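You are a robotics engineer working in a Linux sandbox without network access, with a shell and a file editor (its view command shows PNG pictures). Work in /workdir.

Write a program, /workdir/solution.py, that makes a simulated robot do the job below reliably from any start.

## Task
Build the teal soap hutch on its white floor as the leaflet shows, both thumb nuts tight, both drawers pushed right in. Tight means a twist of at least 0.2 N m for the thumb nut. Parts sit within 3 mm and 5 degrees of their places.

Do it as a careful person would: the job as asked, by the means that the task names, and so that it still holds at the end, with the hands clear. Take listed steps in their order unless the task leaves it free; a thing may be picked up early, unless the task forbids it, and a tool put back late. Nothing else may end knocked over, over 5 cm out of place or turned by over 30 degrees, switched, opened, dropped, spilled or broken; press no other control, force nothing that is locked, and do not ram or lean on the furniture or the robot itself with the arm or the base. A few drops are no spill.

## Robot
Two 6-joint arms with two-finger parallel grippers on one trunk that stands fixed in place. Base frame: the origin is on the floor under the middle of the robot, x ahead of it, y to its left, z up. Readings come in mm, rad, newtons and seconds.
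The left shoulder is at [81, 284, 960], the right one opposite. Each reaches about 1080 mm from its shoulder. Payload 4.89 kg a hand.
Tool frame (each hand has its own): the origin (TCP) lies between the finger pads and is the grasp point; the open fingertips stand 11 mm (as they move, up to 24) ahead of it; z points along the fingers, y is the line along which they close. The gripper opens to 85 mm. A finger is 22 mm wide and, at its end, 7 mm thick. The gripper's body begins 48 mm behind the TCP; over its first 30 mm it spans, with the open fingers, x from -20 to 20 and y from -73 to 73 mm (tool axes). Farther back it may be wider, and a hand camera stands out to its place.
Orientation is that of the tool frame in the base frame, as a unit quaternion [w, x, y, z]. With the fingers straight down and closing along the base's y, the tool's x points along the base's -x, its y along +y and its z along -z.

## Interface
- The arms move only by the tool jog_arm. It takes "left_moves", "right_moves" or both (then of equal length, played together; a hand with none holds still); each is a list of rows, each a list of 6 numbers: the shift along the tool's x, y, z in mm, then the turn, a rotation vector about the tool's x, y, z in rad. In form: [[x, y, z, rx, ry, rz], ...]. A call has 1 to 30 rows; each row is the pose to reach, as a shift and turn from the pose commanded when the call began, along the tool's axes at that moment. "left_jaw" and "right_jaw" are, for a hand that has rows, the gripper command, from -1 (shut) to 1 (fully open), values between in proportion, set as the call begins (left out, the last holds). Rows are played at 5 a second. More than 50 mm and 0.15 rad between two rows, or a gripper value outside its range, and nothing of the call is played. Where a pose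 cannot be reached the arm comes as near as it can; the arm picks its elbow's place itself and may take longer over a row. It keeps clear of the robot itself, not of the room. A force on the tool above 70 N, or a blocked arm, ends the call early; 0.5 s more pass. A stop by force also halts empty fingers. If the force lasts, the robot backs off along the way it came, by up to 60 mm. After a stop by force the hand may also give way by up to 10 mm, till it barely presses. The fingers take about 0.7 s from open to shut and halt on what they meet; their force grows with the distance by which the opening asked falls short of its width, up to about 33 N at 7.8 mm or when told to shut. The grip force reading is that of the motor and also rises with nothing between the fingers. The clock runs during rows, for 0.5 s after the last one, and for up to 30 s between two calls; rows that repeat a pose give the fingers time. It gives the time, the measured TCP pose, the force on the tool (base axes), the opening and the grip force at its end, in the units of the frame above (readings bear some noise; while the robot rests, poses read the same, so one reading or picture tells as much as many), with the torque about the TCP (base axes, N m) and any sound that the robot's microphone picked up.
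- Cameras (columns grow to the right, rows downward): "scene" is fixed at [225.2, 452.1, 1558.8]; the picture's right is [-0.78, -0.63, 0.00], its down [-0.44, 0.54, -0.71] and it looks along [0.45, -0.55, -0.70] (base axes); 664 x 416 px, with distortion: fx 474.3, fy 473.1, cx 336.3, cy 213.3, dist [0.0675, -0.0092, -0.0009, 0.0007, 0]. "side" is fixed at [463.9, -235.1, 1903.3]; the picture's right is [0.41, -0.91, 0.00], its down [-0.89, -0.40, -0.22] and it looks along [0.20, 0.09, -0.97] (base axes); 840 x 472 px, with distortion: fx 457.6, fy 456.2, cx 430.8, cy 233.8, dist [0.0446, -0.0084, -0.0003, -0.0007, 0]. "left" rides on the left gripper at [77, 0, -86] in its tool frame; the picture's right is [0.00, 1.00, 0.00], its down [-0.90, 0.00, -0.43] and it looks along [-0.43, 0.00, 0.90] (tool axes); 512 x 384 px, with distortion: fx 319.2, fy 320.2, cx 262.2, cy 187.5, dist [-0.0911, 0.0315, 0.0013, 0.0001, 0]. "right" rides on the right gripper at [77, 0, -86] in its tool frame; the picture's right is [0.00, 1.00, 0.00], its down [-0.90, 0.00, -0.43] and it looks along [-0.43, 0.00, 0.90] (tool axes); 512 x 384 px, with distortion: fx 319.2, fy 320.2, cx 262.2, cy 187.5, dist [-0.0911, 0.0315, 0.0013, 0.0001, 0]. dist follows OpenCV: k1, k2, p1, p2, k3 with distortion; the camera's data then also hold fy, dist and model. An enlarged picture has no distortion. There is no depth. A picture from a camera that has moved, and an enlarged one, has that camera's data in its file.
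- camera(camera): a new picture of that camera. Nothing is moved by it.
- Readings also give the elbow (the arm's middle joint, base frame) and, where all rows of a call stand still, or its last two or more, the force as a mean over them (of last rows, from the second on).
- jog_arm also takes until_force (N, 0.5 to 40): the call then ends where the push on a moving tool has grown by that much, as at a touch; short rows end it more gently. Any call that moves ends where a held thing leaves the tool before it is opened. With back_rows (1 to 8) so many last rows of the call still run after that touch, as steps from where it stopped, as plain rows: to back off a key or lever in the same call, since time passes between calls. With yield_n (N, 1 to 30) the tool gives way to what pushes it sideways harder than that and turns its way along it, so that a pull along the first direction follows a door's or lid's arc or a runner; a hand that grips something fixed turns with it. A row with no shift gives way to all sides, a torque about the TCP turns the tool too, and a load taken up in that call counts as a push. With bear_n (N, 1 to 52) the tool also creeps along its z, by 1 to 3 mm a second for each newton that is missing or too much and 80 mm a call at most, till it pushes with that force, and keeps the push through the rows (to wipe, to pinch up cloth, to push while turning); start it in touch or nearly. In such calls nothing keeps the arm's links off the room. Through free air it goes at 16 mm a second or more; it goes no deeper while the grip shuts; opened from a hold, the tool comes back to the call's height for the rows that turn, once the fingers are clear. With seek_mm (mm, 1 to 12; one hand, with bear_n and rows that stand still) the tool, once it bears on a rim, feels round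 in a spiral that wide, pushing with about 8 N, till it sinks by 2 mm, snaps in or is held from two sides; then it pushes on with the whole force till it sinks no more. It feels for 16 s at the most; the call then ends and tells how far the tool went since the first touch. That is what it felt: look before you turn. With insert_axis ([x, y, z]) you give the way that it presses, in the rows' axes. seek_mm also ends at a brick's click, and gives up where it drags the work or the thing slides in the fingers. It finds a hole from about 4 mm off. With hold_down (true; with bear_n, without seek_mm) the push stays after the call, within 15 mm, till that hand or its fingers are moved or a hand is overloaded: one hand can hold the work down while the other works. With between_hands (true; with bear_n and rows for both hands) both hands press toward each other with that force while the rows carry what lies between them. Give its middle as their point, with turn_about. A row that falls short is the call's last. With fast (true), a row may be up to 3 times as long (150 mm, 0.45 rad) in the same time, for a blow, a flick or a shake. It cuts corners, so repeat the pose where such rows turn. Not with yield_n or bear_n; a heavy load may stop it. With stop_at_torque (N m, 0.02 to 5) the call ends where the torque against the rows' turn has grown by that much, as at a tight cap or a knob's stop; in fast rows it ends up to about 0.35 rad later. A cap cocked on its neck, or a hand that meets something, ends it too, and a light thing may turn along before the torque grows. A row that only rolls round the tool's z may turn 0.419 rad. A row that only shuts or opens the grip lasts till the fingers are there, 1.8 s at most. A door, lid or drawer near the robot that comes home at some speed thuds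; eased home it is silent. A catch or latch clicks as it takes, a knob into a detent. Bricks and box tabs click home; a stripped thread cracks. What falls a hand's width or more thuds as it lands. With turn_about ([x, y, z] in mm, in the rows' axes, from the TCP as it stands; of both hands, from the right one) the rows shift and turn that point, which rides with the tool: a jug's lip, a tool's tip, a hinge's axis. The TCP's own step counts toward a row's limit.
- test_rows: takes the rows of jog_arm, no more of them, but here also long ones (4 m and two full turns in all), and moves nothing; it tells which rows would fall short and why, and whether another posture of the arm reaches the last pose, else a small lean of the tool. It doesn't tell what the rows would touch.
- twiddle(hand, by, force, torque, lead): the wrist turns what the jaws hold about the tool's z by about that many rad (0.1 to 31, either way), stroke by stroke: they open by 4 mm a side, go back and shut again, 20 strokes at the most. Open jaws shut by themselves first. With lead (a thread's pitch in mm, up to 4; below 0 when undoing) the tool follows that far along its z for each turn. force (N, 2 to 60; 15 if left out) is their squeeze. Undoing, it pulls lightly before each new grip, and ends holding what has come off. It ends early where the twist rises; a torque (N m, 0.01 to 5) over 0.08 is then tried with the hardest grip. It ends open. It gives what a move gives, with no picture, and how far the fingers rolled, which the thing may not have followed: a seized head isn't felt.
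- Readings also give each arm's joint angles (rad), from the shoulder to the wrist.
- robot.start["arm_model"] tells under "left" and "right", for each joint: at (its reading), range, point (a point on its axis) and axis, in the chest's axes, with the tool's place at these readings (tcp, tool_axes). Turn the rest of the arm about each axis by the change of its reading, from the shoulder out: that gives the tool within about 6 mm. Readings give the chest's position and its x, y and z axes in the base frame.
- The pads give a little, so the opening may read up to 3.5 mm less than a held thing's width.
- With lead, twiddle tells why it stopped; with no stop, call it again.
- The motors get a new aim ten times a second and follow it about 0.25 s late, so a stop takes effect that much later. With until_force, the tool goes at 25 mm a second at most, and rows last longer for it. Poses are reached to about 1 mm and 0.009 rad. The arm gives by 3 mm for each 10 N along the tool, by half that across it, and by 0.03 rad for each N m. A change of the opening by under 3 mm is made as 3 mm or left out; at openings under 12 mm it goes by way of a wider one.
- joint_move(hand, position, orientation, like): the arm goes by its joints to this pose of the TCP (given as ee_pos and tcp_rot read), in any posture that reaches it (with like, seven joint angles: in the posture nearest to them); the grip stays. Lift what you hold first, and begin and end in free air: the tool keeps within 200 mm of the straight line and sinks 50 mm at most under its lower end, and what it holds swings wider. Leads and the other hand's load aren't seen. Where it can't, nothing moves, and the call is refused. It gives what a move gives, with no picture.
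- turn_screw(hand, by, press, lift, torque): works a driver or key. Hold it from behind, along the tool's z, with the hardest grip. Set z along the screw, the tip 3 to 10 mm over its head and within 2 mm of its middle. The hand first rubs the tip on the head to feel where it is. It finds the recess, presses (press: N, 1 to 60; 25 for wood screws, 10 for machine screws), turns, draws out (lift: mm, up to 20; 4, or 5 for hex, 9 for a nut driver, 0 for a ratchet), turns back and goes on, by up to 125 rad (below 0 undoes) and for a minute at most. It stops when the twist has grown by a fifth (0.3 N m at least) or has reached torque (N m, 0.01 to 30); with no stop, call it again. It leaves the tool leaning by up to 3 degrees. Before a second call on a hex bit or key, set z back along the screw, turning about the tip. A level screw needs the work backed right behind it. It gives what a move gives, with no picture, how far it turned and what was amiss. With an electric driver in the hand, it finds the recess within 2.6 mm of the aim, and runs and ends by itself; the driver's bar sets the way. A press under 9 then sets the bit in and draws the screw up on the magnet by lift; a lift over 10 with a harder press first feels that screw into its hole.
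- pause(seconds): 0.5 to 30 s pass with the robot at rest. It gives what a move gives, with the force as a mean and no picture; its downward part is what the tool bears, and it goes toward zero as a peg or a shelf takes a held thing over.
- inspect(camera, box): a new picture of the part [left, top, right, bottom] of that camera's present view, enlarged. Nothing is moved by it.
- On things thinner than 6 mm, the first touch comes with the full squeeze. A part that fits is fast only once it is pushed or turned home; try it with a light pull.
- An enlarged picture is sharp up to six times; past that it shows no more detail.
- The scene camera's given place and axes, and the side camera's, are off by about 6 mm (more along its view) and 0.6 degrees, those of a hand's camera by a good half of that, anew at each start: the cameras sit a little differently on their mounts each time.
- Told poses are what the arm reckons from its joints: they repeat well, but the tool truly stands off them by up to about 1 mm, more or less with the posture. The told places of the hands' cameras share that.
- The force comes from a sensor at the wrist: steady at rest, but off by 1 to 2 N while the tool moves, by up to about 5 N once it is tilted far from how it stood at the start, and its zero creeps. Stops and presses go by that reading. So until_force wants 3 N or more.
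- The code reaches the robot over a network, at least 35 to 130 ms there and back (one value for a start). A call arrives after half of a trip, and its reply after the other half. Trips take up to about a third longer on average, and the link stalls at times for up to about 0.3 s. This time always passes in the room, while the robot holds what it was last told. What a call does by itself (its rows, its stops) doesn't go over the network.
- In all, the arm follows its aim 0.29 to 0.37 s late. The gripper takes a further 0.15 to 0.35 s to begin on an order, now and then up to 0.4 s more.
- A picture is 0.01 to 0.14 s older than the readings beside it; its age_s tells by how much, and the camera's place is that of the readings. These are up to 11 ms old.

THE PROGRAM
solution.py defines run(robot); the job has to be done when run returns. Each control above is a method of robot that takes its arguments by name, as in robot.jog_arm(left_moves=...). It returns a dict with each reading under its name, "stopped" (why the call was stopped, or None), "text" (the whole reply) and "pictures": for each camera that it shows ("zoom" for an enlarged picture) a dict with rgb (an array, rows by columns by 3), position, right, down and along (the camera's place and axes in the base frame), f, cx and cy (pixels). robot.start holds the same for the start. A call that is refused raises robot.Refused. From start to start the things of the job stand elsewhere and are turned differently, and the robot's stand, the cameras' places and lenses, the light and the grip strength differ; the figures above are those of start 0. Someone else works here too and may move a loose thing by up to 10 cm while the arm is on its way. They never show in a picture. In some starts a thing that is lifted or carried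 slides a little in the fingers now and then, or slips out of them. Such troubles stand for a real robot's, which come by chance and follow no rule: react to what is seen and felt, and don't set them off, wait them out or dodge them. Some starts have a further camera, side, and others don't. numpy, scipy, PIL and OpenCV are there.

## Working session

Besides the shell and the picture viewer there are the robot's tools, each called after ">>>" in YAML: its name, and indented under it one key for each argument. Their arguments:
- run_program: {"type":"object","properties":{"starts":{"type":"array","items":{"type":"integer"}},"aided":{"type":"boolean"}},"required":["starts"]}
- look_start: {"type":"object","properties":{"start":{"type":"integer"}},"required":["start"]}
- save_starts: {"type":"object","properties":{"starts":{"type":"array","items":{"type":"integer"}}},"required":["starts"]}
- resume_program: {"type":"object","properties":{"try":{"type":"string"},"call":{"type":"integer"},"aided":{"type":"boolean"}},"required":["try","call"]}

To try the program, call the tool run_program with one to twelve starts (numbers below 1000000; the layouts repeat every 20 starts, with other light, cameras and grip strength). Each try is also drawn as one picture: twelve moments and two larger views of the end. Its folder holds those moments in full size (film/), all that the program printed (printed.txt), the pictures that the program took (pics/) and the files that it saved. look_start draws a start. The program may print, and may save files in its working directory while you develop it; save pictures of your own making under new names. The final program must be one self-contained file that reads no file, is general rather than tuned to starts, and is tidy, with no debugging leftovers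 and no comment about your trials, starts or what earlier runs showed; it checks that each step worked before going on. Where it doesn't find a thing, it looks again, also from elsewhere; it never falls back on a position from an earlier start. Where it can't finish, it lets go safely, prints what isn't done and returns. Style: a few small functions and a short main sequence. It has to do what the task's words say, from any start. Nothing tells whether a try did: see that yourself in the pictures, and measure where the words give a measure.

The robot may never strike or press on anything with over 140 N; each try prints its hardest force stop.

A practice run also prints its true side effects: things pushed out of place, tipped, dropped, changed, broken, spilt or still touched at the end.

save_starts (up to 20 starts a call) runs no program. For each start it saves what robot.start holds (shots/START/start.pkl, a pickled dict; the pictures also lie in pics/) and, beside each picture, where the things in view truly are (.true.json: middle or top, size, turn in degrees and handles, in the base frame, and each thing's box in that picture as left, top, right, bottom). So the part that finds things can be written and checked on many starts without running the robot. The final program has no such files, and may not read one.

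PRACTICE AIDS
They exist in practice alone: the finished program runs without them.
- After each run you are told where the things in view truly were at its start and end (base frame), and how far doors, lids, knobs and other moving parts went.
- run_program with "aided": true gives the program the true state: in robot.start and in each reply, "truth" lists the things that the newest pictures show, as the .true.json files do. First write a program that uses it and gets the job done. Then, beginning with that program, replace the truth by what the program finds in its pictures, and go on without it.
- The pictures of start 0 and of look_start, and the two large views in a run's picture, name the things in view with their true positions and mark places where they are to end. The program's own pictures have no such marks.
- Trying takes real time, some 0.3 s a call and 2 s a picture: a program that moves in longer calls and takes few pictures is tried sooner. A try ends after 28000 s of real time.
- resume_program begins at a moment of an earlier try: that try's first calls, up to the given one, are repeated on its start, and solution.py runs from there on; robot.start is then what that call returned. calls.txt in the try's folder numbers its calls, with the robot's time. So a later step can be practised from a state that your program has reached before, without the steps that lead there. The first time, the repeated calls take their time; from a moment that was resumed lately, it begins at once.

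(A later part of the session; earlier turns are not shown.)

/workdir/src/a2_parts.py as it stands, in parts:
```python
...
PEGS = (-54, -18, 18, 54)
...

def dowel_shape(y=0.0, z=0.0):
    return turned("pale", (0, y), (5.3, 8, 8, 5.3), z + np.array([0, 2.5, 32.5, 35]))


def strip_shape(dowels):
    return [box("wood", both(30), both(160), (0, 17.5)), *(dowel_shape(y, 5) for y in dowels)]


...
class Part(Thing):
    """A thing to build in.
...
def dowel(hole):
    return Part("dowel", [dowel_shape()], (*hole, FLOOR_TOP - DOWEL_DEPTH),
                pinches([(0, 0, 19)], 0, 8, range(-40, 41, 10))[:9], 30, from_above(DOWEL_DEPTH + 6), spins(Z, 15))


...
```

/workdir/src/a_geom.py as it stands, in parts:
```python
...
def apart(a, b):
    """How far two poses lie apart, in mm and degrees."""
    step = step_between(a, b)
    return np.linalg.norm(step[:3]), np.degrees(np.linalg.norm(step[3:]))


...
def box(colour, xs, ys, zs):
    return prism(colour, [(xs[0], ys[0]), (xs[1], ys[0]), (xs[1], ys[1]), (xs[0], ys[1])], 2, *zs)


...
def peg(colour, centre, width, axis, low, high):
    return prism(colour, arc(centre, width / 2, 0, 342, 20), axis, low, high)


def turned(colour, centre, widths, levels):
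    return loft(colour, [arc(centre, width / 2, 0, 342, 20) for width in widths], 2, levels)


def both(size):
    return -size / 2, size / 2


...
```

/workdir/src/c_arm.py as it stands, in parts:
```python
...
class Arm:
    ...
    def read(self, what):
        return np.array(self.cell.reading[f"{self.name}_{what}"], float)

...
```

```bash
cd /workdir && cat src/e_find.py src/f_build.py src/zdev.py build.py
```

```text
# ---------------------------------------------------------------- finding the parts

LYING = np.array([4, 4, 0.3, 1e-4, 1e-4, 0.04])
CAMERA_PLAY = (1.0, 0.002)


def overview(cell):
    """Pictures of the whole bench, by the arm that took them."""
    shots = {arm: [] for arm in cell.arms}
    for places in ((330, -260), (30, -560)):
        for arm, y in sorted(zip(cell.arms, places), key=lambda pair: -abs(pair[1])):
            arm.travel(shift(613, y, BENCH + 420) @ fingers_down(0, 12), WIDE)
        for arm in cell.arms:
            shots[arm].append(arm.snap())
    return shots


def candidates(cell, survey, thing, lies, count=4):
    """Poses at which the thing may lie, each with how well it fits there; the best come first."""
    others, found = [other for other in cell.things if other is not thing], []
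    for guess in survey.guesses(thing, lies, count):
        ghost, pictures = thing.at(guess), [copy.copy(picture) for picture in survey.pictures]
        if all(other.distance(ghost.points()).min() > -2 for other in others):
            edges = fit(pictures, others, {ghost: LYING}, wobble=(1.5, 0.004))[0][ghost]
            found.append((edges * (0.4 + 0.6 * colour_share(pictures, ghost, others)), ghost.pose))
    return sorted(found, key=lambda option: -option[0])


def flat(height=0.0, step=5, span=360):
    """The ways in which a thing may stand on the bench."""
    return [shift(z=BENCH + height) @ turn(Z, angle) for angle in range(0, span, step)]


def find(cell, survey, thing, lies, count=4):
    options = candidates(cell, survey, thing, lies, count)
    if not options or options[0][0] < 0.4:
        raise Trouble(f"the {thing.name} was not found")
    thing.pose = options[0][1]
    if thing not in cell.things:
        cell.things.append(thing)


def calibrate(cell, arm, pictures):
    """Finds how the camera sits on its hand, and with that more exactly where the things are."""
    spreads = {thing: LYING / 3 for thing in cell.things}
    arm.mount = arm.mount @ fit(pictures, [], spreads, wobble=(0.3, 0.0007), mount=(3, 0.006))[1]


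def look_round(arm, thing):
    """Pictures of a thing and what stands round it, from several sides."""
    pictures = []
    for yaw, pitch, distance in ((0, 25, 260), (70, 50, 340), (0, 55, 420), (-70, 50, 340)):
        arm.watch(placed(thing.pose, thing.corners), fingers_down(yaw, pitch)[:3, 2], distance)
        pictures.append(arm.snap())
    return pictures


def find_all(cell):
    """Finds the floor and all parts; gives the parts in the leaflet's order."""
    shots = overview(cell)
    find(cell, Survey(sum(shots.values(), [])), cell.floor, flat())
    for arm in cell.arms:
        calibrate(cell, arm, shots[arm])
    survey = Survey(sum(shots.values(), []))
    strip, cheeks = Thing("dowel strip", strip_shape(PEGS)), [cheek("right cheek", -1), cheek("left cheek", 1)]
    dowels, nuts, drawers = [dowel(hole) for hole in HOLES], [nut(-1), nut(1)], [drawer(1), drawer(-1)]
    back, board, bar, top = panel(), shelf(), rod(), roof()
    for thing, lies in ((top, flat(step=4)), (board, flat()), (drawers[0], flat()), (drawers[1], flat()),
                        (back, flat(5, span=180)), (cheeks[1], flat(5)), (cheeks[0], flat(5)), (bar, flat(29, 3, 180)),
                        (strip, flat(span=180)), (nuts[0], flat(span=1)), (nuts[1], flat(span=1))):
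        find(cell, survey, thing, lies, 6 if thing in (*nuts, *drawers, *cheeks, bar) else 4)
    cell.fences = fences(cell.floor, cheeks, bar)
    for arm, middle in zip(cell.arms, (cheeks[0], cell.floor)):
        arm.other.travel(arm.other.rest)
        shots[arm] += look_round(arm, middle)
        for _ in range(2):
            calibrate(cell, arm, shots[arm])
    cell.things[cell.things.index(strip)] = Thing(strip.name, strip_shape(()), strip.pose)
    deal_out(dowels, [strip.pose @ shift(0, y, 5) for y in PEGS])
    deal_out(nuts, [part.pose for part in nuts])
    deal_out(drawers, [part.pose for part in drawers])
    cell.things += dowels
    return [*dowels, *cheeks, back, board, bar, top, *nuts, *drawers]


def deal_out(parts, poses):
    """Parts that are alike keep their order from right to left."""
    for part, pose in zip(sorted(parts, key=lambda part: part.home[1, 3]), sorted(poses, key=lambda pose: pose[1, 3])):
        part.pose = pose


def fences(floor, cheeks, bar):
    """The leaflet behind the floor, the floor's corner blocks, and the racks."""
    blocks = [box("wood", (60 * i, 103 * i), (125 * j, 168 * j), (0, 11)) for i in (-1, 1) for j in (-1, 1)]
    return [Thing("leaflet", [box("white", (200, 400), both(1400), (0, 280))], floor.pose), Thing("jig", blocks, floor.pose),
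            Thing("rests", [box("wood", both(44), (82 * j, 102 * j), (-29, 4)) for j in (-1, 1)], bar.pose),
            *(Thing("comb", [box("wood", (-36, 66), (-26, 44), (-5, 33))], part.pose) for part in cheeks)]


def search(cell, part):
    """Looks the bench over for a part that is no longer where it was."""
    survey = Survey(sum(overview(cell).values(), []))
    find(cell, survey, part, flat(part.pose[2, 3] - BENCH), 6)


# ---------------------------------------------------------------- taking and building in

def glance(cell, arm, part):
    """Measures with one picture where the part lies; tells whether it is still there."""
    ghost, picture = part.at(part.pose), arm.snap(part.points())
    others = [thing for thing in cell.things if thing is not part]
    edges = fit([picture], others, {ghost: LYING * [0.5, 0.5, 1, 50, 50, 0.5]}, wobble=(0.1, 0.0003))[0][ghost]
    if edges * (0.4 + 0.6 * colour_share([picture], ghost, others)) < 0.4:
        return False
    part.pose = ghost.pose
    return True


def take(cell, part):
    """Picks the part up; gives the plan to go on with."""
    for _ in range(3):
        plan = choose(cell, part)
        if plan is None:
            raise Trouble(f"no hand gets at the {part.name}")
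        arm, grip = plan.arm, plan.take @ plan.grip.pose
        arm.travel(part.pose @ grip @ shift(z=-STAND_OFF), wider(plan.grip))
        if not glance(cell, arm, part):
            search(cell, part)
            continue
        goal = part.pose @ grip
        arm.slide(goal @ shift(z=-45))
        arm.slide(goal, 5, until_force=8)
        arm.jaws(0)
        if abs(arm.opening - plan.grip.width + 1) < 3.5:
            part.pose = part.pose @ plan.take
            arm.load, arm.grip = part, inv(part.pose) @ arm.pose
            arm.slide(shift(z=part.rise) @ arm.aim, 8)
            return plan
        arm.jaws(wider(plan.grip))
        arm.slide(arm.aim @ shift(z=-STAND_OFF))
    raise Trouble(f"the {part.name} could not be picked up")


def surroundings(part, pose):
    """Points that a picture has to hold to show a part and its home."""
    return np.vstack([placed(pose, part.corners), placed(pose, part.corners.mean(0) + 28 * np.r_[np.eye(3), -np.eye(3)])])


def measure(cell, part, spread):
    """Measures the part against the hutch with both cameras; gives the share of its edges found."""
    points = part.points()
    pictures = [arm.snap(points) for arm in cell.arms]
    return fit(pictures, cell.things, {part: spread}, cell.hutch, wobble=CAMERA_PLAY)[0][part]


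def in_hand(arm):
    """How far a held part may lie off: it slides along the pads, not through them."""
    across = np.abs(arm.grip[:3, 1])
    return np.r_[2.5 - 1.3 * across, 0.005 + 0.025 * across]


def line_up(cell, plan, part):
    """Holds the part right before its place."""
    arm = plan.arm
    arm.travel(shift(z=8) @ plan.way[0] @ arm.grip)
    middle = part.points().mean(0)
    way = arm.pose[:3, 1] * np.sign(arm.pose[:3, 1] @ (middle - arm.other.shoulder[:3, 3]))
    arm.other.watch(surroundings(part, part.pose), unit(way) - 0.6 * Z, keep_off=[pose @ arm.grip for pose in plan.way])
    for _ in range(4):
        arm.slide(plan.way[0] @ arm.grip, 5)
        measure(cell, part, in_hand(arm))
        arm.grip = inv(part.pose) @ arm.pose
        if np.linalg.norm(part.points() - part.at(plan.way[0]).points(), axis=1).max() < 1.5:
            break
    arm.slide(plan.way[0] @ arm.grip, 5)


def put_in(cell, plan, part):
    arm = plan.arm
    for pose in plan.way[1:]:
        arm.slide(pose @ arm.grip, 2, until_force=7)
    arm.slide(shift(z=-3) @ arm.aim, 1, until_force=5)


def let_go(plan):
    arm = plan.arm
    arm.load = None
    arm.jaws(wider(plan.grip))
    arm.slide(arm.aim @ shift(z=-40), 10)


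def build_in(cell, part):
    plan = take(cell, part)
    line_up(cell, plan, part)
    put_in(cell, plan, part)
    let_go(plan)
    measure(cell, part, np.array([1, 1, 3, 0.005, 0.005, 0.005]))
    cell.hutch.append(part)


def run(robot):
    cell = Cell(robot)
    for part in find_all(cell):
        build_in(cell, part)


# ================= dev harness
import pickle, base64, time, traceback, os
np.set_printoptions(precision=1, suppress=True, linewidth=200)
DEG = np.array([1, 1, 1, 57.3, 57.3, 57.3])
def fmt(v, n=1): return "[" + " ".join(f"{x:.{n}f}" for x in np.ravel(v)) + "]"
class Counted:
    def __init__(s, robot, n=0): s.robot, s.n, s.start, s.Refused, s.truth, s.last = robot, n, robot.start, robot.Refused, [], None
    def __getattr__(s, name):
        def f(**kw):
            s.n += 1; r = getattr(s.robot, name)(**kw); s.truth = r.get("truth", s.truth)
            if name == "inspect": s.last = r["pictures"]["zoom"]["rgb"]
            return r
        return f
R = None; CELL_ = None
_call = Arm.call
def call_logged(self, control, **o):
    st = _call(self, control, **o); rows = o.get(self.name + "_moves", [[0] * 6])
    ex = {k: (np.round(v, 2).tolist()) for k, v in o.items() if not k.endswith("_moves") and k != "hand"}
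    extra = [l for l in self.cell.reading["text"].split("\n") if not any(l.startswith(w) for w in ("t:", "left_", "right_", "chest", "truth", "left joints", "right joints"))]
    print(f"  #{R.n} t{self.cell.reading['t']:.0f} {self.name[0]} n{len(rows)} {fmt(np.array(rows[-1]) * DEG)} {ex or ''} -> {fmt(self.pose[:3, 3])} F{fmt(self.read('ft_force'))} T{fmt(self.read('ft_torque'), 2)} o{self.opening:.1f} g{float(self.read('gripper_force')):.0f} {st or ''} {' '.join(extra)[:260]}")
    return st
Arm.call = call_logged
_snap = Arm.snap
def snap_logged(self, points=None):
    p = _snap(self, points); p.rgb, p.n = R.last, R.n; return p
Arm.snap = snap_logged
def overlay(p, things, scene, k=1):
    im = p.rgb[:, :, ::-1].copy(); r = render(p, things + [t for t in scene if t not in things])
    for t in things:
        pts, px, ac, st, ap = outline(p, t, r)
        if not len(pts): continue
        o, w = nearest_peaks(contrast(p, px, ac, st, 4), np.zeros(len(px)), 0.8)
        for q, ww in zip(px, w):
            u, v = np.round(q).astype(int); im[v, u] = (0, 255, 0) if ww > 0.2 else (0, 0, 255)
    return im[::-1, ::-1]
_fit = fit
def fit(pictures, scene, spreads, anchors=(), **kw):
    before = {t: t.pose for t in spreads}; pb = [p.pose for p in pictures]
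    out = _fit(pictures, scene, spreads, anchors, **kw)
    if len(pictures) <= 3:
        print(f"  fit#{R.n}", *[f"{t.name} {out[0][t]:.2f} moved{fmt(step_between(before[t], t.pose) * DEG)}" for t in spreads], "anch", fmt([out[0][t] for t in anchors], 2), "cams", *[fmt(np.array(apart(a, p.pose)), 2) for a, p in zip(pb, pictures)])
        cv2.imwrite(f"fit{R.n:04d}.jpg", np.hstack([overlay(p, [*spreads, *anchors], scene) for p in pictures]), [1, 92])
    return out
_choose = choose
def choose(cell, part, *a):
    t0 = time.time(); pl = _choose(cell, part, *a)
    print(f" plan {part.name}:", pl and f"{pl.arm.name} cost {pl.cost:.1f} pt {fmt(pl.grip.point, 0)} tilt {np.degrees(np.arccos(-pl.grip.pose[2, 2])):.0f} lean {np.degrees(np.arccos(min(1, pl.way[0][2, 2]))):.0f}", f"{time.time() - t0:.1f}s")
    return pl
_cands = candidates
def candidates(cell, survey, thing, *a):
    c = _cands(cell, survey, thing, *a)
    print(f" cands {thing.name}:", *[f"{s:.2f}@{fmt(p[:3, 3], 0)}{np.degrees(np.arctan2(p[1, 0], p[0, 0])):.0f}" for s, p in c[:3]])
    return c
def all_parts():
    return [*[dowel(h) for h in HOLES], cheek("right cheek", -1), cheek("left cheek", 1), panel(), shelf(), rod(), roof(), nut(-1), nut(1), drawer(1), drawer(-1)]
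def save_state(cell, parts, k):
    st = dict(n=R.n, k=k, poses=[p.pose for p in parts], floor=cell.floor.pose, strip=[t.pose for t in cell.things if t.name == "dowel strip"][0], fences=[(t.name, t.boxes, t.pose) for t in cell.fences],
              arms=[(a.mount, a.camera, a.lens.f, a.lens.centre) for a in cell.arms])
    open(f"state{k}.json", "w").write(__import__("json").dumps(base64.b64encode(pickle.dumps(st)).decode()))
def load_state(robot, st):
    blank = dict(f=320, cx=256, cy=192, rgb=np.zeros((384, 512, 3)), position=[0, 0, 0], right=X, down=Y, along=Z)
    robot.start = dict(robot.start, pictures=dict(left=blank, right=blank)); cell = Cell(robot); parts = all_parts()
    for a, v in zip(cell.arms, st["arms"]): a.mount, a.camera, a.lens.f, a.lens.centre = v
    for p, P in zip(parts, st["poses"]): p.pose = P
    cell.floor.pose = st["floor"]; cell.things = [cell.floor, Thing("dowel strip", strip_shape(()), st["strip"]), *parts]; cell.hutch += parts[:st["k"]]
    cell.fences = [Thing(n, [box("wood", *b.T) for b in bs], P) for n, bs, P in st["fences"]]
    return cell, parts
def run(robot):
    global R
    st = pickle.loads(base64.b64decode(STATE)) if STATE else None
    R = Counted(robot, st["n"] if st else 0); summary = []; t0 = time.time()
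    try:
        if st: cell, parts = load_state(R, st)
        else:
            cell = Cell(R); parts = find_all(cell)
            summary.append(f"floor {fmt(step_between(SAME, cell.floor.pose) * DEG)} mounts " + " ".join(fmt(step_between(SAME, a.mount) * DEG) for a in cell.arms))
        for k in range(st["k"] if st else 0, UPTO):
            save_state(cell, parts, k); n0 = R.n; print(f"== {k} {parts[k].name} from call {R.n}")
            build_in(cell, parts[k])
            summary.append(f"{k} {parts[k].name[:9]} #{n0} {fmt(step_between(cell.floor.pose @ parts[k].home, parts[k].pose)[:3])}")
        save_state(cell, parts, UPTO); summary.append(f"end #{R.n}")
    except Exception as e:
        summary.append(f"FAILED #{R.n} " + "".join(traceback.format_exception(e)[-3:])[-500:])
    print((" " * 60 + "\n") * 0 + " " * 60 * PAD + "\n" + " | ".join(summary), f"real {time.time() - t0:.0f}s")
#!/usr/bin/env python
# build.py final | dev [upto] [run_dir k] [extra.py]
import sys,glob,json,pickle,base64
fs=sorted([f for f in glob.glob('/workdir/src/*.py') if 'zdev' not in f],key=lambda f:f.replace('_','0'))
s=''.join(open(f).read() for f in fs)
if sys.argv[1]=='dev':
    a=[x for x in sys.argv[2:] if not x.endswith('.py')]; upto=int(a[0]) if a else 14; st=''
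    if len(a)>1:
        st=json.load(open(glob.glob(f'/workdir/runs/{a[1]}/**/state{a[2]}.json',recursive=True)[0])); print('resume at call',pickle.loads(base64.b64decode(st))['n'])
    s+=f'\nSTATE={st!r}\nUPTO={upto}\nPAD=45\n'+open('/workdir/src/zdev.py').read()
    for x in sys.argv[2:]:
        if x.endswith('.py'): s+='\n'+open(x).read()
compile(s,'solution.py','exec'); open('/workdir/solution.py','w').write(s); print(len(s.splitlines()),'lines')
```

```bash
cd /workdir && ls runs/ runs/013_start0 | head -60; cat tmp/lg.sh; cat tmp/cat.py; tail -25 runs/013_start0/printed.txt | cut -c1-260
```

```text
runs/:
002_start2
003_start0
004_start0
005_start0
006_start0
007_start0
008_start0
008_start11
008_start12
008_start16
008_start18
008_start2
008_start5
008_start7
009_start0
010_start0
011_start0
012_start0
012_start16
012_start3
012_start5
013_start0

runs/013_start0:
calls.txt
film
film.png
fit0028.jpg
fit0037.jpg
fit0040.jpg
fit0047.jpg
fit0049.jpg
fit0058.jpg
fit0065.jpg
fit0067.jpg
pics
printed.txt
solution.py
state0.json
state1.json
state2.json
#!/bin/bash
# lg.sh run from [to] [pattern]: log between steps
awk -v a="$2" -v b="${3:-$2}" '/^== /{on=($2>=a && $2<=b)} on' /workdir/runs/$1/printed.txt | grep -E "${4:-.}" | grep -v '^ *$' | sed "s/-0\.0\([] ]\)/0\1/g; s/\([[ ]\)0\.0\([] ]\)/\10\2/g; s/ 0\.0\([] ]\)/ 0\1/g; s/'//g; s/left_//g; s/right_//g" | cut -c1-${W:-175}
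import sys,cv2,numpy as np
# cat.py run n n n ... -> tmp/m1.png (fit pictures, 3 tiles a row)
t=[]
for n in sys.argv[2:]:
    a=cv2.imread(f'/workdir/runs/{sys.argv[1]}/fit{int(n):04d}.jpg')
    for k in range(a.shape[1]//512):
        b=a[:,512*k:512*k+512].copy(); cv2.putText(b,n,(4,14),0,.5,(0,255,255),1); t.append(b)
c=3 if len(t)!=4 and len(t)>2 else min(2,len(t))
while len(t)%c: t.append(t[0]*0)
cv2.imwrite('/workdir/tmp/m1.png',np.vstack([np.hstack(t[i:i+c]) for i in range(0,len(t),c)]))
  #56 t132 r n2 [-1.2 0.0 7.9 -0.0 -0.1 0.0]  -> [797.0 -264.3 806.6] F[-0.3 0.1 1.0] T[-0.02 -0.07 0.04] o7.9 g33  
  fit#58 dowel 0.68 moved[0.8 0.4 -0.7 -0.0 0.3 0.0] anch [0.89 0.73] cams [1.14 0.07] [0.28 0.04]
  #59 t134 r n1 [1.1 -0.4 -0.5 -0.0 -0.3 -0.0]  -> [796.1 -265.1 806.6] F[-0.1 -0.2 0.1] T[-0.01 -0.02 0.04] o7.9 g33  
  #60 t136 r n10 [-3.2 -0.1 18.7 0.0 -0.0 -0.0] {'until_force': 7} -> [796.4 -264.8 788.0] F[0.3 0.5 -0.7] T[-0.12 0.06 0.04] o7.9 g33  
  #61 t137 r n4 [-0.5 -0.0 3.0 0.0 -0.0 -0.0] {'until_force': 5} -> [796.4 -264.8 787.6] F[-0.5 0.3 -0.1] T[-0.10 -0.05 0.04] o7.9 g33 stopped in row 3 (right hand): the force on the tool changed by as much as was asked; the commanded pose now lies on the row'
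  #62 t139 r n3 [0.0 -0.0 0.0 -0.0 0.0 0.0] {'right_jaw': -0.48} -> [796.4 -264.8 787.6] F[0.0 0.1 -0.2] T[-0.07 0.01 0.03] o21.6 g0  
  #63 t141 r n5 [0.0 -0.0 -40.0 -0.0 0.0 0.0]  -> [802.5 -263.0 827.0] F[-0.1 0.1 -1.1] T[-0.06 0.00 0.03] o21.6 g0  
  fit#65 dowel 0.80 moved[-0.1 0.3 0.8 -0.0 -0.0 0.0] anch [0.94 0.76] cams [1.69 0.06] [0.91 0.10]
== 2 dowel from call 65
 plan dowel: left cost 1.7 pt [0 0 19] tilt 20 lean 0 1.4s
  #66 t149 l n29 [122.4 113.0 189.4 -81.4 8.9 -126.7] {'left_jaw': -0.48} -> [651.4 215.0 854.8] F[-0.5 -1.4 1.1] T[0.13 -0.01 -0.01] o22.0 g0  
  fit#67 dowel 0.34 moved[-0.8 2.0 0.0 -0.0 -0.0 -0.0] anch [] cams [0.01 0.00]
  #68 t153 l n16 [-212.6 38.1 -247.4 24.9 6.3 86.7] {'left_jaw': 1.0} -> [612.8 330.0 1159.8] F[0.3 -0.2 1.1] T[0.01 0.06 0.00] o84.7 g0  
  #69 t156 r n13 [235.7 55.1 -297.2 0.7 -21.6 15.3] {'right_jaw': 1.0} -> [611.8 -259.7 1159.8] F[0.3 -0.2 -0.4] T[0.00 0.04 0.04] o85.0 g0  
  #72 t159 r n10 [-0.2 -300.1 -0.0 0.0 0.0 0.0] {'right_jaw': 1.0} -> [612.8 -560.1 1160.1] F[0.6 0.1 -0.6] T[0.00 0.08 0.07] o85.0 g0  
  #73 t162 l n11 [0.1 -300.0 -0.1 0.0 -0.0 0.0] {'left_jaw': 1.0} -> [612.9 30.2 1159.5] F[0.0 0.2 1.2] T[-0.02 0.07 0.01] o84.7 g0  
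 cands dowel:
                                                                                                                                                                                                                                                                    
0 dowel #26 [0.3 -0.2 -0.2] | 1 dowel #47 [0.4 0.4 0.1] | FAILED #75   File "solution.py", line 944, in search
    find(cell, survey, part, flat(part.pose[2, 3] - BENCH), 6)
    ~~~~^^^^^^^^^^^^^^^^^^^^^^^^^^^^^^^^^^^^^^^^^^^^^^^^^^^^^^
  File "solution.py", line 878, in find
    raise Trouble(f"the {thing.name} was not found")
<run_path>.Trouble: the dowel was not found
 real 98s
```

View /workdir/start0/pics/000_side.png

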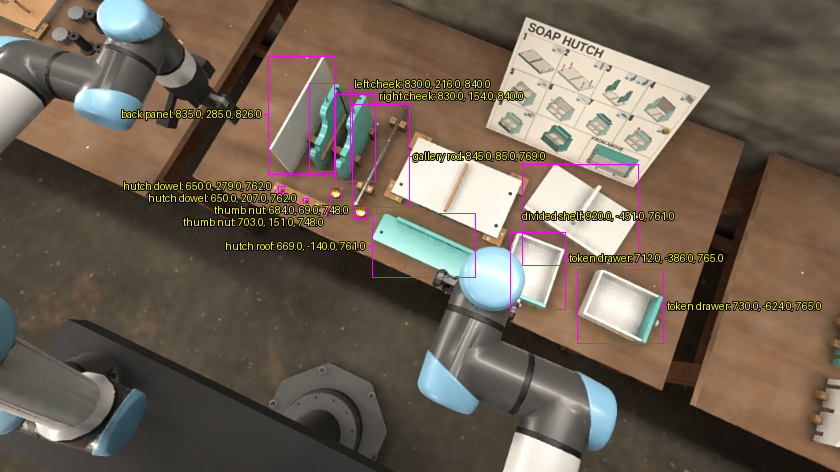

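```bash
cd /workdir && python tmp/cat.py 013_start0 28 47 67 && ls runs/013_start0/pics | tail -20
```

```text
063_zoom.json
063_zoom.png
073_zoom.json
073_zoom.png
074_zoom.json
074_zoom.png
081_zoom.json
081_zoom.png
082_zoom.json
082_zoom.png
085_zoom.json
085_zoom.png
088_zoom.json
088_zoom.png
089_zoom.json
089_zoom.png
093_zoom.json
093_zoom.png
094_zoom.json
094_zoom.png
```

View /workdir/tmp/m1.png

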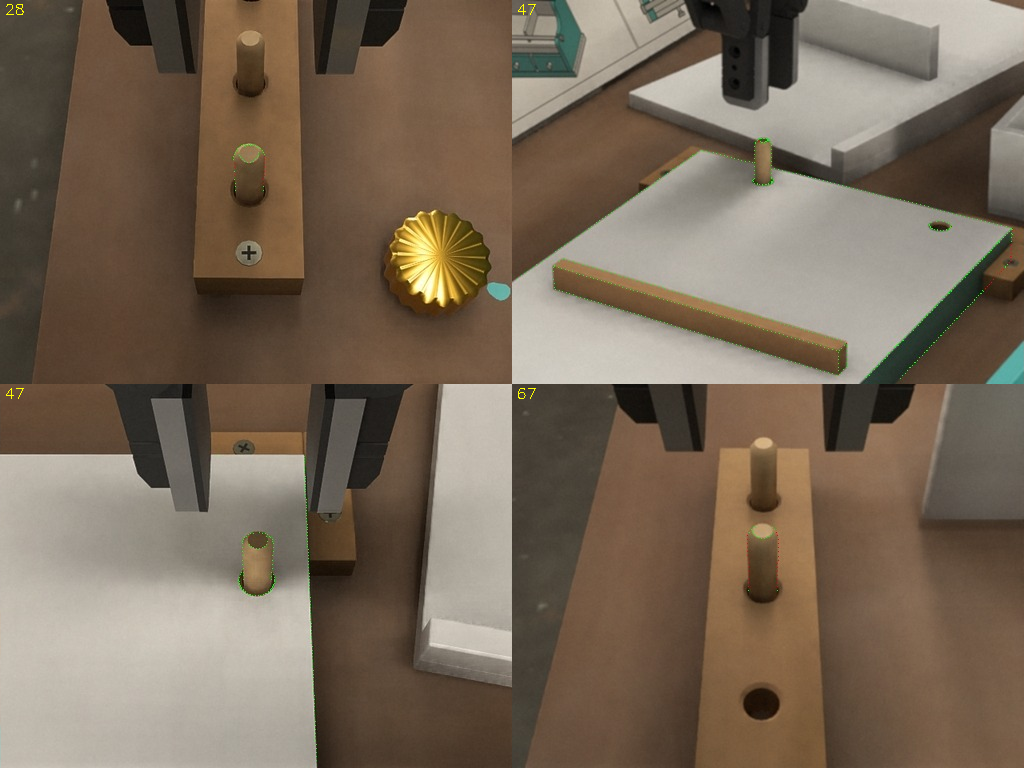

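```bash
cd /workdir && python - <<'E'
import re
p='src/a2_parts.py'; s=open(p).read()
s=s.replace('''def dowel_shape(y=0.0, z=0.0):
    return turned("pale", (0, y), (5.3, 8, 8, 5.3), z + np.array([0, 2.5, 32.5, 35]))
''','''def dowel_shape(colour, y=0.0, z=0.0):
    return turned(colour, (0, y), (5.3, 8, 8, 5.3), z + np.array([0, 2.5, 32.5, 35]))
''')
s=s.replace('''    return [box("wood", both(30), both(160), (0, 17.5)), *(dowel_shape(y, 5) for y in dowels)]''','''    return [box("wood", both(30), both(160), (0, 17.5)), *(peg("dark", (0, y), 10.3, 2, 17.5, 17.55) for y in PEGS),
            *(dowel_shape("pale", y, 5) for y in dowels)]''')
s=s.replace('Part("dowel", [dowel_shape()]','Part("dowel", [dowel_shape("wood")]')
open(p,'w').write(s)
E
python build.py dev 7 013_start0 2
```

```text
resume at call 65
1136 lines
```

>>> resume_program:
  try: "013_start0"
  call: 65

```text
start 0: the program ran to its end; ended at 356 s after 114 calls; force stops 0; side effects: none; picture: runs/014_start0/film.png
truly, at the start (base frame, mm): hutch dowel middle [650.0, 279.0, 762.0], turned -90.0 degrees; hutch dowel middle [650.0, 243.0, 762.0], turned -90.0 degrees; hutch dowel middle [650.0, 207.0, 762.0], turned -90.0 degrees; hutch dowel middle [650.0, 171.0, 762.0], turned -90.0 degrees; left cheek middle [830.0, 216.0, 840.0], turned -90.0 degrees; right cheek middle [830.0, 154.0, 840.0], turned -90.0 degrees; back panel middle [835.0, 285.0, 826.0], turned 0.0 degrees; divided shelf middle [920.0, -451.0, 761.0], turned -101.0 degrees; token drawer middle [712.0, -386.0, 765.0], turned -87.0 degrees; token drawer middle [730.0, -624.0, 765.0], turned -2.0 degrees; gallery rod middle [845.0, 85.0, 769.0], turned 0.0 degrees; hutch roof middle [669.0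, -140.0, 761.0], turned -91.0 degrees; thumb nut middle [684.0, 69.0, 748.0], turned -171.0 degrees; thumb nut middle [703.0, 151.0, 748.0], turned 168.0 degrees
truly, at the end (base frame, mm): hutch dowel middle [795.0, 4.0, 763.0], turned -147.0 degrees; hutch dowel middle [890.0, 5.0, 763.0], turned 146.0 degrees; hutch dowel middle [796.0, -265.0, 763.0], turned -2.0 degrees; hutch dowel middle [891.0, -266.0, 763.0], turned 174.0 degrees; left cheek middle [851.0, 1.0, 853.0], turned -89.0 degrees; right cheek middle [851.0, -261.0, 853.0], turned -90.0 degrees; back panel middle [925.0, -129.0, 839.0], turned 90.0 degrees; divided shelf middle [920.0, -451.0, 761.0], turned -101.0 degrees; token drawer middle [712.0, -386.0, 765.0], turned -87.0 degrees; token drawer middle [730.0, -624.0, 765.0], turned -2.0 degrees; gallery rod middle [845.0, 85.0, 769.0], turned 0.0 degrees; hutch roof middle [669.0, -140.0, 761.0], turned -91.0 degrees; thumb nut middle [684.0, 69.0, 748.0], turned -171.0 degrees; thumb nut middle [703.0, 151.0, 748.0], turned 168.0 degrees; soap hutch leaflet middle [1140.0, -342.0, 873.0], turned -90.0 degrees; hutch floor middle [850.0, -130.0, 755.0], turned -90.0 degrees
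                                                                                                                                                                                                                                                                                                                                                                                                                                                                                                                                                                                                                                                                                                                                                                                                                                                                                                                                                                                                                                                                                                                                                                                                                                                                                                                                                                                                                                                                                                                                                                                                                                                                                                                                                                                                                                                                                                                                                                                                                                                                                                                                                                                                                                                                                                                                                                                                            
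2 dowel #65 [0.0 -0.0 0.0] | 3 dowel #84 [-0.0 -0.1 0.1] | 4 right che #105 [-0.2 -0.6 -0.5] | 5 left chee #134 [0.2 0.2 -0.6] | 6 back pane #152 [5.2 1.3 157.8] | end #179 real 265s
```

```bash
cd /workdir && W=200 tmp/lg.sh 014_start0 4 6
```

```text
== 4 right cheek from call 105
 plan right cheek: right cost 1.9 pt [18 0 138] tilt 40 lean 0 0.2s
  #106 t216 l n30 [454.9 228.1 -482.6 -4.9 1.1 -29.2]  -> [429.4 472.8 1210.9] F[-0.2 -0.3 0.9] T[0.04 0.02 0.05] o22.4 g0  
  #107 t218 l n3 [9.6 0 54.2 0 0 0]  -> [430.1 473.1 1156.7] F[-0.2 0.1 1.1] T[-0.02 0.01 0.02] o22.4 g0  
  #108 t224 r n27 [-339.5 -0.4 406.6 61.0 4.3 66.1] {jaw: -0.32} -> [795.7 150.3 962.7] F[0.6 0.1 0.9] T[0.01 0.20 0.04] o29.7 g0  
  fit#109 right cheek 0.89 moved[1.4 1.2 0 0 0.2 0] anch [] cams [0.00 0.00]
  #110 t225 r n2 [-1.5 1.2 26.3 0 0.1 0]  -> [813.6 151.8 943.4] F[1.0 -0.2 -0.1] T[0.06 0.16 0.10] o29.7 g0  
  #111 t228 r n9 [0 0 45.0 0 0 0] {until_force: 8} -> [842.5 151.2 908.4] F[1.0 0.3 0.5] T[0.02 0.19 0.03] o29.7 g0  
  #112 t229 r n3 [0 0 0 0 0 0] {jaw: -1.0} -> [842.5 151.2 908.4] F[0.9 0.1 0.2] T[0.02 0.14 0.05] o15.2 g33  
  #113 t231 r n6 [-28.8 0 -34.6 0 0 0]  -> [842.8 151.1 953.5] F[1.2 -0.3 -2.2] T[0.09 0.14 0.06] o14.7 g33  
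  #114 t236 r n18 [-16.1 -415.6 8.3 0 -0.2 0.1]  -> [860.8 -264.5 964.2] F[0 -0.5 10.5] T[0.15 0.12 0.12] o14.7 g34  
  #115 t241 l n22 [-398.9 -462.9 170.6 42.3 -27.6 80.7] {jaw: 1.0} -> [851.8 8.2 1061.3] F[0.2 2.0 -1.7] T[-0.35 0.01 0.02] o85.0 g0  
  #116 t242 r n2 [6.5 0.1 7.6 0 0.2 0]  -> [859.9 -263.8 962.4] F[-0.1 -0.2 22.5] T[0.07 0.02 0.07] o14.7 g32  
  fit#118 right cheek 0.55 moved[-1.0 -1.2 -8.9 -0.7 1.8 -0.1] anch [0.96 0.00 0.17 0.00 0.00] cams [3.36 0.14] [0.72 0.11]
  #119 t243 r n3 [-2.5 -1.0 -10.0 -0.6 -1.8 0.4]  -> [856.6 -265.9 957.0] F[1.3 -0.4 -1.9] T[-0.02 0.09 0.05] o14.7 g33  
  fit#121 right cheek 0.59 moved[0.5 0.1 -5.1 0.3 -0.5 0.1] anch [0.93 0.33 0.43 0.00 0.00] cams [1.60 0.12] [2.85 0.11]
  #122 t245 r n2 [-4.3 0.9 -3.0 0.3 0.5 -0.2]  -> [857.0 -264.7 962.0] F[0.9 0 -2.5] T[0.04 0.08 0.04] o14.7 g33  
  fit#124 right cheek 0.90 moved[-0.4 1.9 -7.1 0.4 0 0.3] anch [0.98 0.60 0.53 0.00 0.00] cams [2.46 0.08] [0.70 0.09]
  #125 t246 r n2 [-4.9 -0.7 -5.2 0.5 0 0]  -> [858.1 -265.9 969.0] F[1.2 0 -2.3] T[0.07 0.14 0.03] o14.7 g32  
  fit#127 right cheek 0.91 moved[-0.2 0.3 -0.1 0.1 0 0] anch [0.98 0.76 0.63 0.00 0.00] cams [2.36 0.07] [0.84 0.11]
  #128 t248 r n1 [-0.2 0.1 0 0.1 0 -0.1]  -> [857.7 -264.5 969.7] F[0.5 0.4 -2.5] T[0.01 0.05 0.01] o14.7 g33  
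  #129 t251 r n15 [18.5 0 21.0 0 0 0] {until_force: 7} -> [857.7 -265.4 943.0] F[-0.4 0 1.2] T[0.17 0.02 0.05] o14.7 g33  
  #130 t253 r n4 [2.0 0 2.3 0 0 0] {until_force: 5} -> [857.5 -265.2 943.0] F[0.5 -0.1 0.5] T[0.10 -0.03 0.03] o14.7 g33 stopped in row 4 (right hand): the force on the tool changed by as much as was 
  #131 t254 r n3 [0 0 0 0 0 0] {jaw: -0.32} -> [857.5 -265.2 943.0] F[0.5 -0.2 -0.6] T[0.09 0.07 0.06] o29.7 g0  
  #132 t256 r n4 [0 0 -40.0 0 0 0]  -> [831.2 -264.6 972.8] F[0.9 -0.2 -0.5] T[0.05 0.09 0.06] o29.7 g0  
  fit#134 right cheek 0.93 moved[0.8 0.4 -0.4 0.3 -0.2 0] anch [0.98 0.00 0.00 0.00 0.00] cams [2.40 0.10] [0.80 0.08]
== 5 left cheek from call 134
 plan left cheek: left cost 1.0 pt [18 0 138] tilt 20 lean 0 0.1s
  #135 t260 l n17 [210.7 -30.3 -89.6 -49.2 20.0 -76.4] {jaw: -0.32} -> [821.9 220.0 972.1] F[0.8 -0.5 2.0] T[0.06 0.19 0.00] o29.3 g0  
  fit#136 left cheek 0.94 moved[-0.2 0.2 0.2 0 0 -0.2] anch [] cams [0.03 0.00]
  #137 t262 l n1 [0 0 24.3 -0.1 -0.1 0.2]  -> [830.4 219.9 948.8] F[0.7 -0.1 1.3] T[0.02 0.15 0.01] o29.3 g0  
  #138 t264 l n9 [0 0 45.0 0 0 0] {until_force: 8} -> [845.6 220.0 907.1] F[0.2 0 1.9] T[0.00 0.13 0.01] o29.3 g0  
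  #139 t266 l n3 [0 0 0 0 0 0] {jaw: -1.0} -> [845.5 219.8 907.0] F[0.4 0.2 2.0] T[0.00 0.17 -0.02] o14.7 g33  
  #140 t268 l n6 [-15.4 0 -42.3 0 0 0]  -> [845.9 219.9 951.7] F[0.4 0 -0.5] T[-0.01 0.10 0.00] o14.7 g33  
  #141 t271 l n12 [-19.3 -213.3 4.0 0.1 -0.1 0]  -> [864.9 6.7 955.2] F[0.7 -0.4 -0.6] T[0.07 0.13 0.03] o14.7 g33  
  #142 t276 r n23 [-68.1 -1.8 -48.0 -62.1 -3.6 -65.4] {jaw: 1.0} -> [851.3 -266.5 1053.7] F[1.5 0.3 -0.2] T[0.04 0.18 0.22] o85.0 g0  
  #143 t277 l n2 [2.5 -0.1 7.4 0 0 0]  -> [865.5 6.5 948.0] F[0.8 -0.5 0.1] T[0.08 0.17 0.04] o14.7 g33  
  fit#145 left cheek 0.95 moved[-0.5 0.5 -0.4 0.1 0 0] anch [0.98 0.00 0.00 0.79 0.82 0.00] cams [1.23 0.18] [0.77 0.08]
  #146 t279 l n1 [-0.5 -0.4 -0.2 0.1 0 0]  -> [865.5 6.5 947.9] F[1.1 -0.1 0.1] T[0.03 0.22 0.04] o14.7 g33  
  #147 t282 l n15 [9.7 0.1 26.3 0 0 0] {until_force: 7} -> [865.9 6.3 919.8] F[1.1 -0.7 0.6] T[-0.03 0.31 0.02] o14.7 g33  
  #148 t284 l n3 [1.0 0 2.8 0 0 0] {until_force: 5} -> [865.9 6.1 919.8] F[0.7 -0.5 5.1] T[0.02 0.31 0.03] o14.7 g33  
  #149 t286 l n3 [0 0 0 0 0 0] {jaw: -0.32} -> [865.9 6.1 919.8] F[0.9 -0.4 2.1] T[0.08 0.23 0.03] o29.3 g0  
  #150 t288 l n5 [0 0 -40.0 0 0 0]  -> [852.3 6.3 954.6] F[0.3 -0.3 1.1] T[0.06 0.10 0.01] o29.3 g0  
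  fit#152 left cheek 0.92 moved[0.2 0.2 -0.2 0 -0.1 0.1] anch [0.98 0.00 0.00 0.00 0.00 0.00] cams [1.52 0.11] [0.78 0.04]
== 6 back panel from call 152
 plan back panel: right cost 10.9 pt [0 -50 142] tilt 60 lean 6 7.4s
  #153 t302 l n30 [324.7 463.4 -339.6 -0.2 10.2 0.1]  -> [430.0 471.4 1158.5] F[0.3 -0.7 1.5] T[0.11 0.05 0.04] o29.3 g0  
  #154 t309 r n30 [-365.6 142.2 411.9 12.9 80.4 -100.8] {jaw: -0.53} -> [710.0 283.6 1027.2] F[0.7 0 -0.7] T[0.08 0.03 0.09] o19.6 g0  
  #155 t311 r n4 [-71.4 0 41.2 0 0 0] {jaw: -0.53} -> [710.0 284.1 945.2] F[0.6 -0.4 -0.6] T[0.07 0.00 0.15] o19.6 g0  
  fit#156 back panel 0.97 moved[1.8 0.8 0 -0.1 0 -0.4] anch [] cams [0.01 0.00]
  #157 t312 r n1 [-1.2 -2.4 24.1 -0.3 0.1 0.1]  -> [729.5 286.6 933.0] F[1.2 -0.3 -1.0] T[0.10 0.00 0.10] o19.6 g0  
  #158 t315 r n10 [0 0 45.0 0 0 0] {until_force: 8} -> [769.2 286.6 909.8] F[0.8 -0.5 -0.6] T[0.09 0.01 0.14] o19.6 g0  
  #159 t316 r n3 [0 0 0 0 0 0] {jaw: -1.0} -> [769.3 286.4 910.0] F[0.5 -1.8 0] T[0.02 0.01 0.17] o5.9 g32  
  #160 t318 r n6 [39.0 0 -22.4 0 0 0]  -> [768.7 286.6 954.6] F[1.0 -0.5 -2.3] T[0.09 0.12 0.13] o5.9 g32  
  #161 t325 r n30 [222.2 234.7 -77.9 -26.9 -39.2 105.6]  -> [811.8 50.7 1186.4] F[1.1 1.5 -2.1] T[-0.24 0.19 0.00] o5.9 g32  
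  #162 t332 r n30 [180.0 -96.0 -162.6 -64.9 28.2 159.2]  -> [811.0 -181.0 1304.4] F[1.5 -0.5 -1.2] T[0.00 0.15 0.28] o5.9 g32  
  #163 t334 r n8 [-189.7 74.7 93.8 0 0 0]  -> [907.2 -194.8 1102.0] F[1.6 -0.6 -2.1] T[0.09 0.16 0.28] o5.9 g32  
  #164 t341 l n28 [-220.0 -599.1 13.5 0 -35.4 -0.1] {jaw: 1.0} -> [648.7 -128.4 1184.6] F[0.5 -0.1 3.5] T[0.04 0.37 -0.02] o85.0 g0  
  #165 t342 r n2 [-6.7 -1.0 4.2 -0.1 0 0]  -> [907.0 -194.2 1094.3] F[1.8 -0.3 -1.3] T[-0.04 0.17 0.32] o5.9 g32  
  fit#167 back panel 0.80 moved[-0.4 -9.3 -6.5 -4.3 0 0.3] anch [0.86 0.00 0.00 0.00 0.00 0.89 0.88] cams [1.32 0.09] [0.71 0.03]
  #168 t344 r n5 [0.1 0.1 -3.8 -0.3 4.3 0.1]  -> [907.2 -197.3 1095.6] F[1.1 -0.1 -2.6] T[0.11 0.10 0.23] o5.9 g31  
  fit#170 back panel 0.80 moved[0.3 0.2 0 0 0 0] anch [0.82 0.00 0.00 0.00 0.00 0.85 0.90] cams [1.30 0.10] [0.86 0.05]
  #171 t345 r n1 [0 -0.2 -0.1 0 0 0]  -> [906.3 -197.6 1096.6] F[1.0 -0.4 -2.3] T[0.10 0.11 0.21] o5.9 g32  
  #172 t347 r n6 [-9.0 -1.0 4.3 0 0 0] {until_force: 7} -> [906.6 -197.3 1085.9] F[1.9 -0.2 -1.1] T[-0.03 0.12 0.30] o5.9 g32  
  #173 t349 r n10 [-11.4 13.6 5.6 0 0 0] {until_force: 7} -> [915.3 -197.4 1080.6] F[-0.3 -0.7 -0.5] T[0.06 0.42 0.37] o6.4 g32 stopped in row 9 (right hand): the force on the tool changed by as much 
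  #174 t351 r n30 [-53.9 -3.3 26.1 -0.2 0 -0.1] {until_force: 7} -> [914.7 -197.2 1078.0] F[-0.7 -1.0 -2.5] T[0.34 0.46 0.29] o6.4 g32 stopped in row 4 (right hand): the force on the tool changed by a
  #175 t352 r n4 [-2.7 -0.3 1.3 0 0 0] {until_force: 5} -> [914.3 -197.6 1077.9] F[0.3 -0.5 0.3] T[0.23 0.42 0.32] o6.4 g32 stopped in row 4 (right hand): the force on the tool changed by as much as w
  #176 t354 r n3 [0 0 0 0 0 0] {jaw: -0.53} -> [915.3 -197.1 1077.8] F[0.7 -1.0 0.1] T[0.09 0.09 0.17] o20.0 g0  
  #177 t356 r n5 [0 0 -40.0 0 0 0]  -> [913.6 -233.0 1095.6] F[1.9 -0.4 -0.9] T[0.20 0.17 0.32] o20.0 g0  
  fit#179 back panel 0.28 moved[0 0.7 3.9 -0.1 -0.3 -0.1] anch [0.86 0.00 0.00 0.00 0.00 0.70 0.82] cams [1.87 0.16] [0.41 0.07]
2 dowel #65 [0 0 0] | 3 dowel #84 [0 -0.1 0.1] | 4 right che #105 [-0.2 -0.6 -0.5] | 5 left chee #134 [0.2 0.2 -0.6] | 6 back pane #152 [5.2 1.3 157.8] | end #179 real 265s
```

View /workdir/runs/014_start0/film.png

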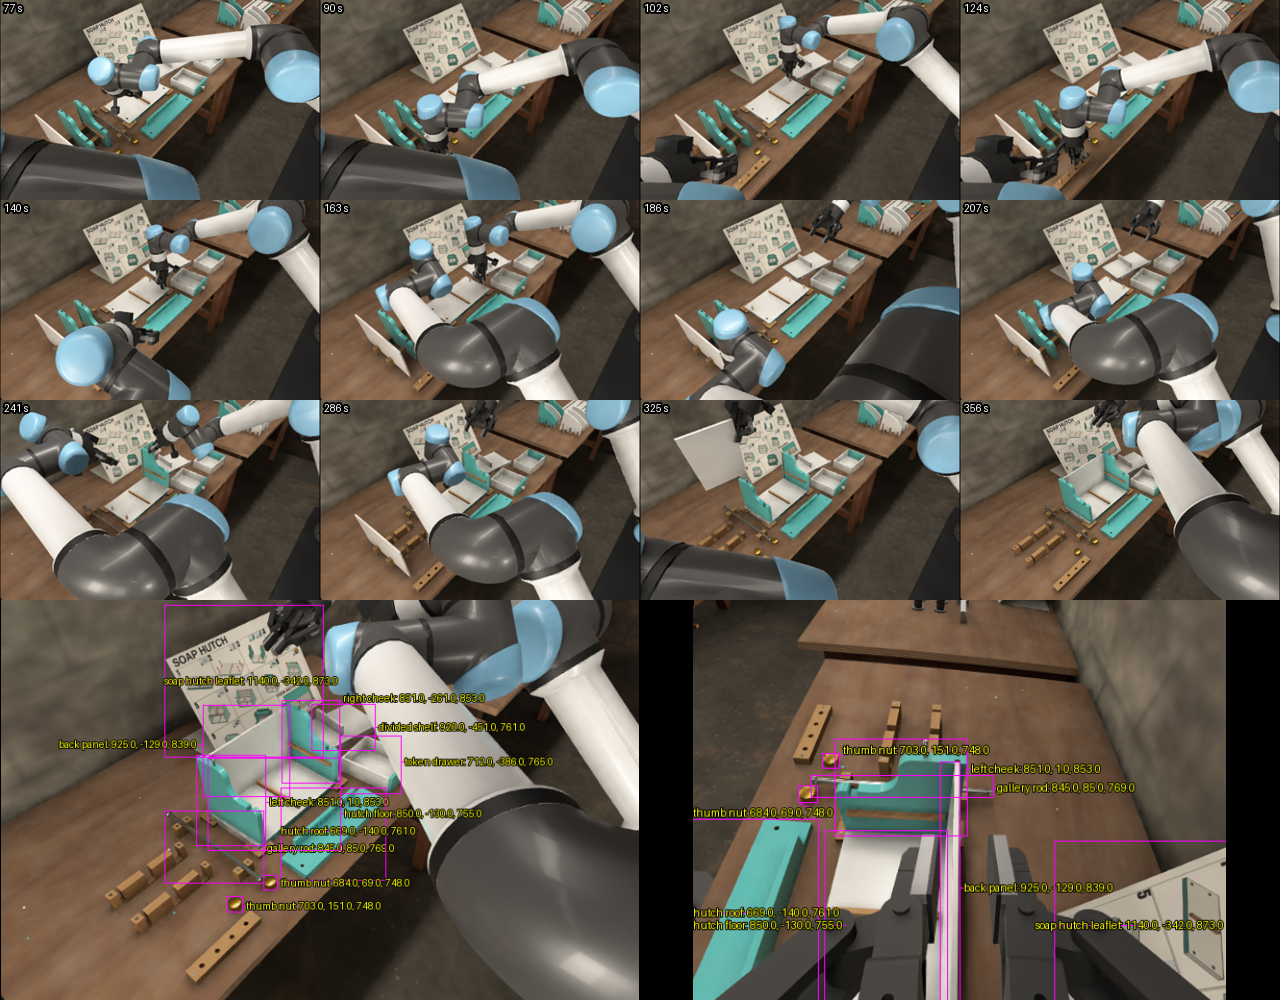

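```bash
cd /workdir && python tmp/cat.py 014_start0 118 127 170; grep -n -i -E "click|thud|sound|slid" runs/014_start0/printed.txt | cut -c1-400 | head; grep '#173' runs/014_start0/printed.txt | cut -c150-700
```

```text
row 9 (right hand): the force on the tool changed by as much as was asked; the commanded pose now lies on the row's line, as far along as the tool got stopped in row 9 (right hand): the force on the tool changed by as much as was asked; the commanded pose now lies on the row's line, as far along as the tool got
```

View /workdir/tmp/m1.png

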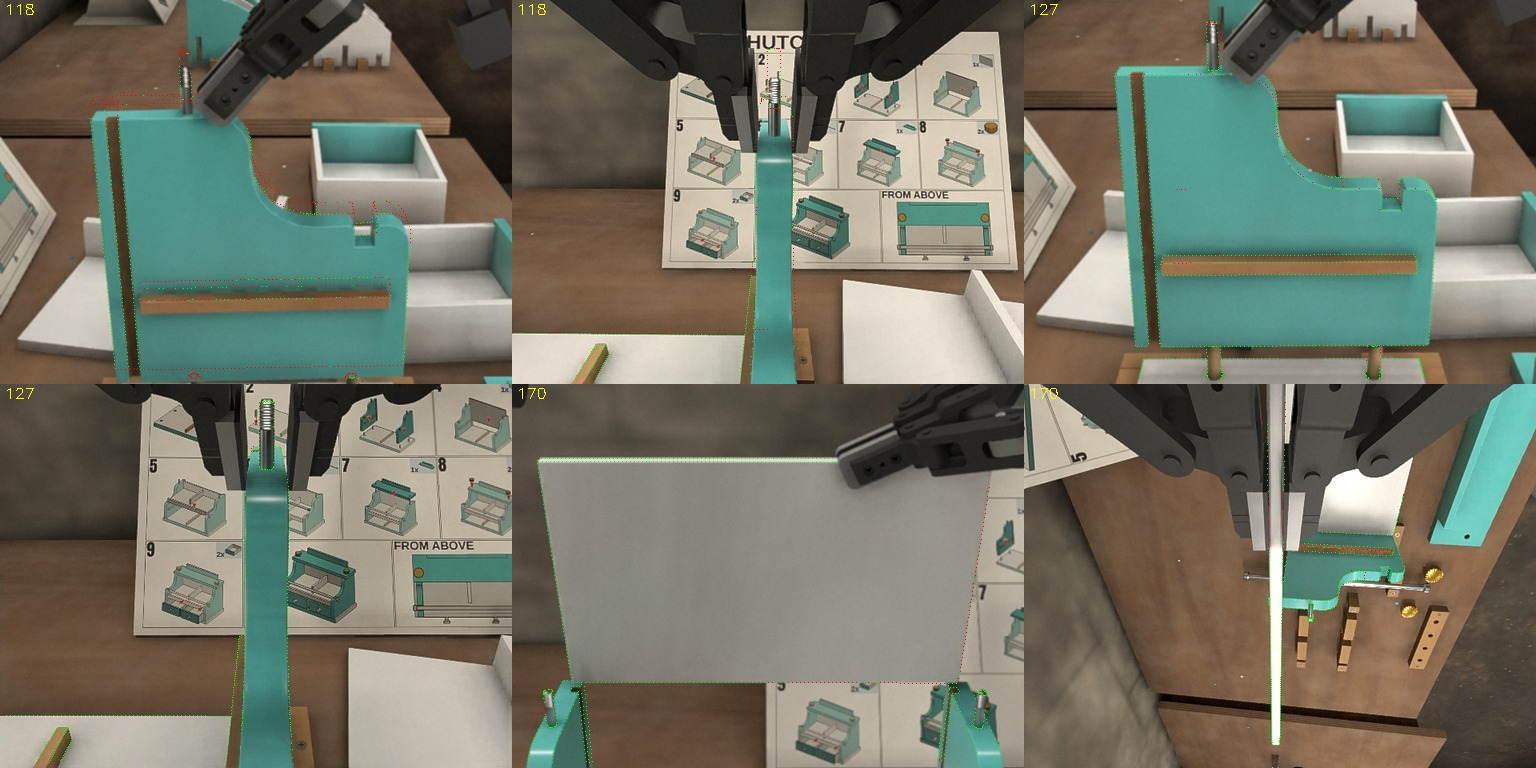

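```bash
cd /workdir && tail -8 runs/014_start0/calls.txt | cut -c1-300; python - <<'E'
p='/workdir/src/zdev.py'; s=open(p).read()
s=s.replace('''    cell.floor.pose = st["floor"];''','''    for p in parts[:st["k"]]:
        if apart(p.pose, st["floor"] @ p.home)[0] > 8: p.pose = st["floor"] @ p.home
    cell.floor.pose = st["floor"];''')
open(p,'w').write(s)
E
python build.py dev 10 014_start0 7
```

```text
172 346.9 s jog_arm
173 349.4 s jog_arm
174 350.8 s jog_arm
175 352.4 s jog_arm
176 354.1 s jog_arm
177 355.7 s jog_arm
178 355.8 s inspect
179 355.8 s inspect
resume at call 179
1138 lines
```

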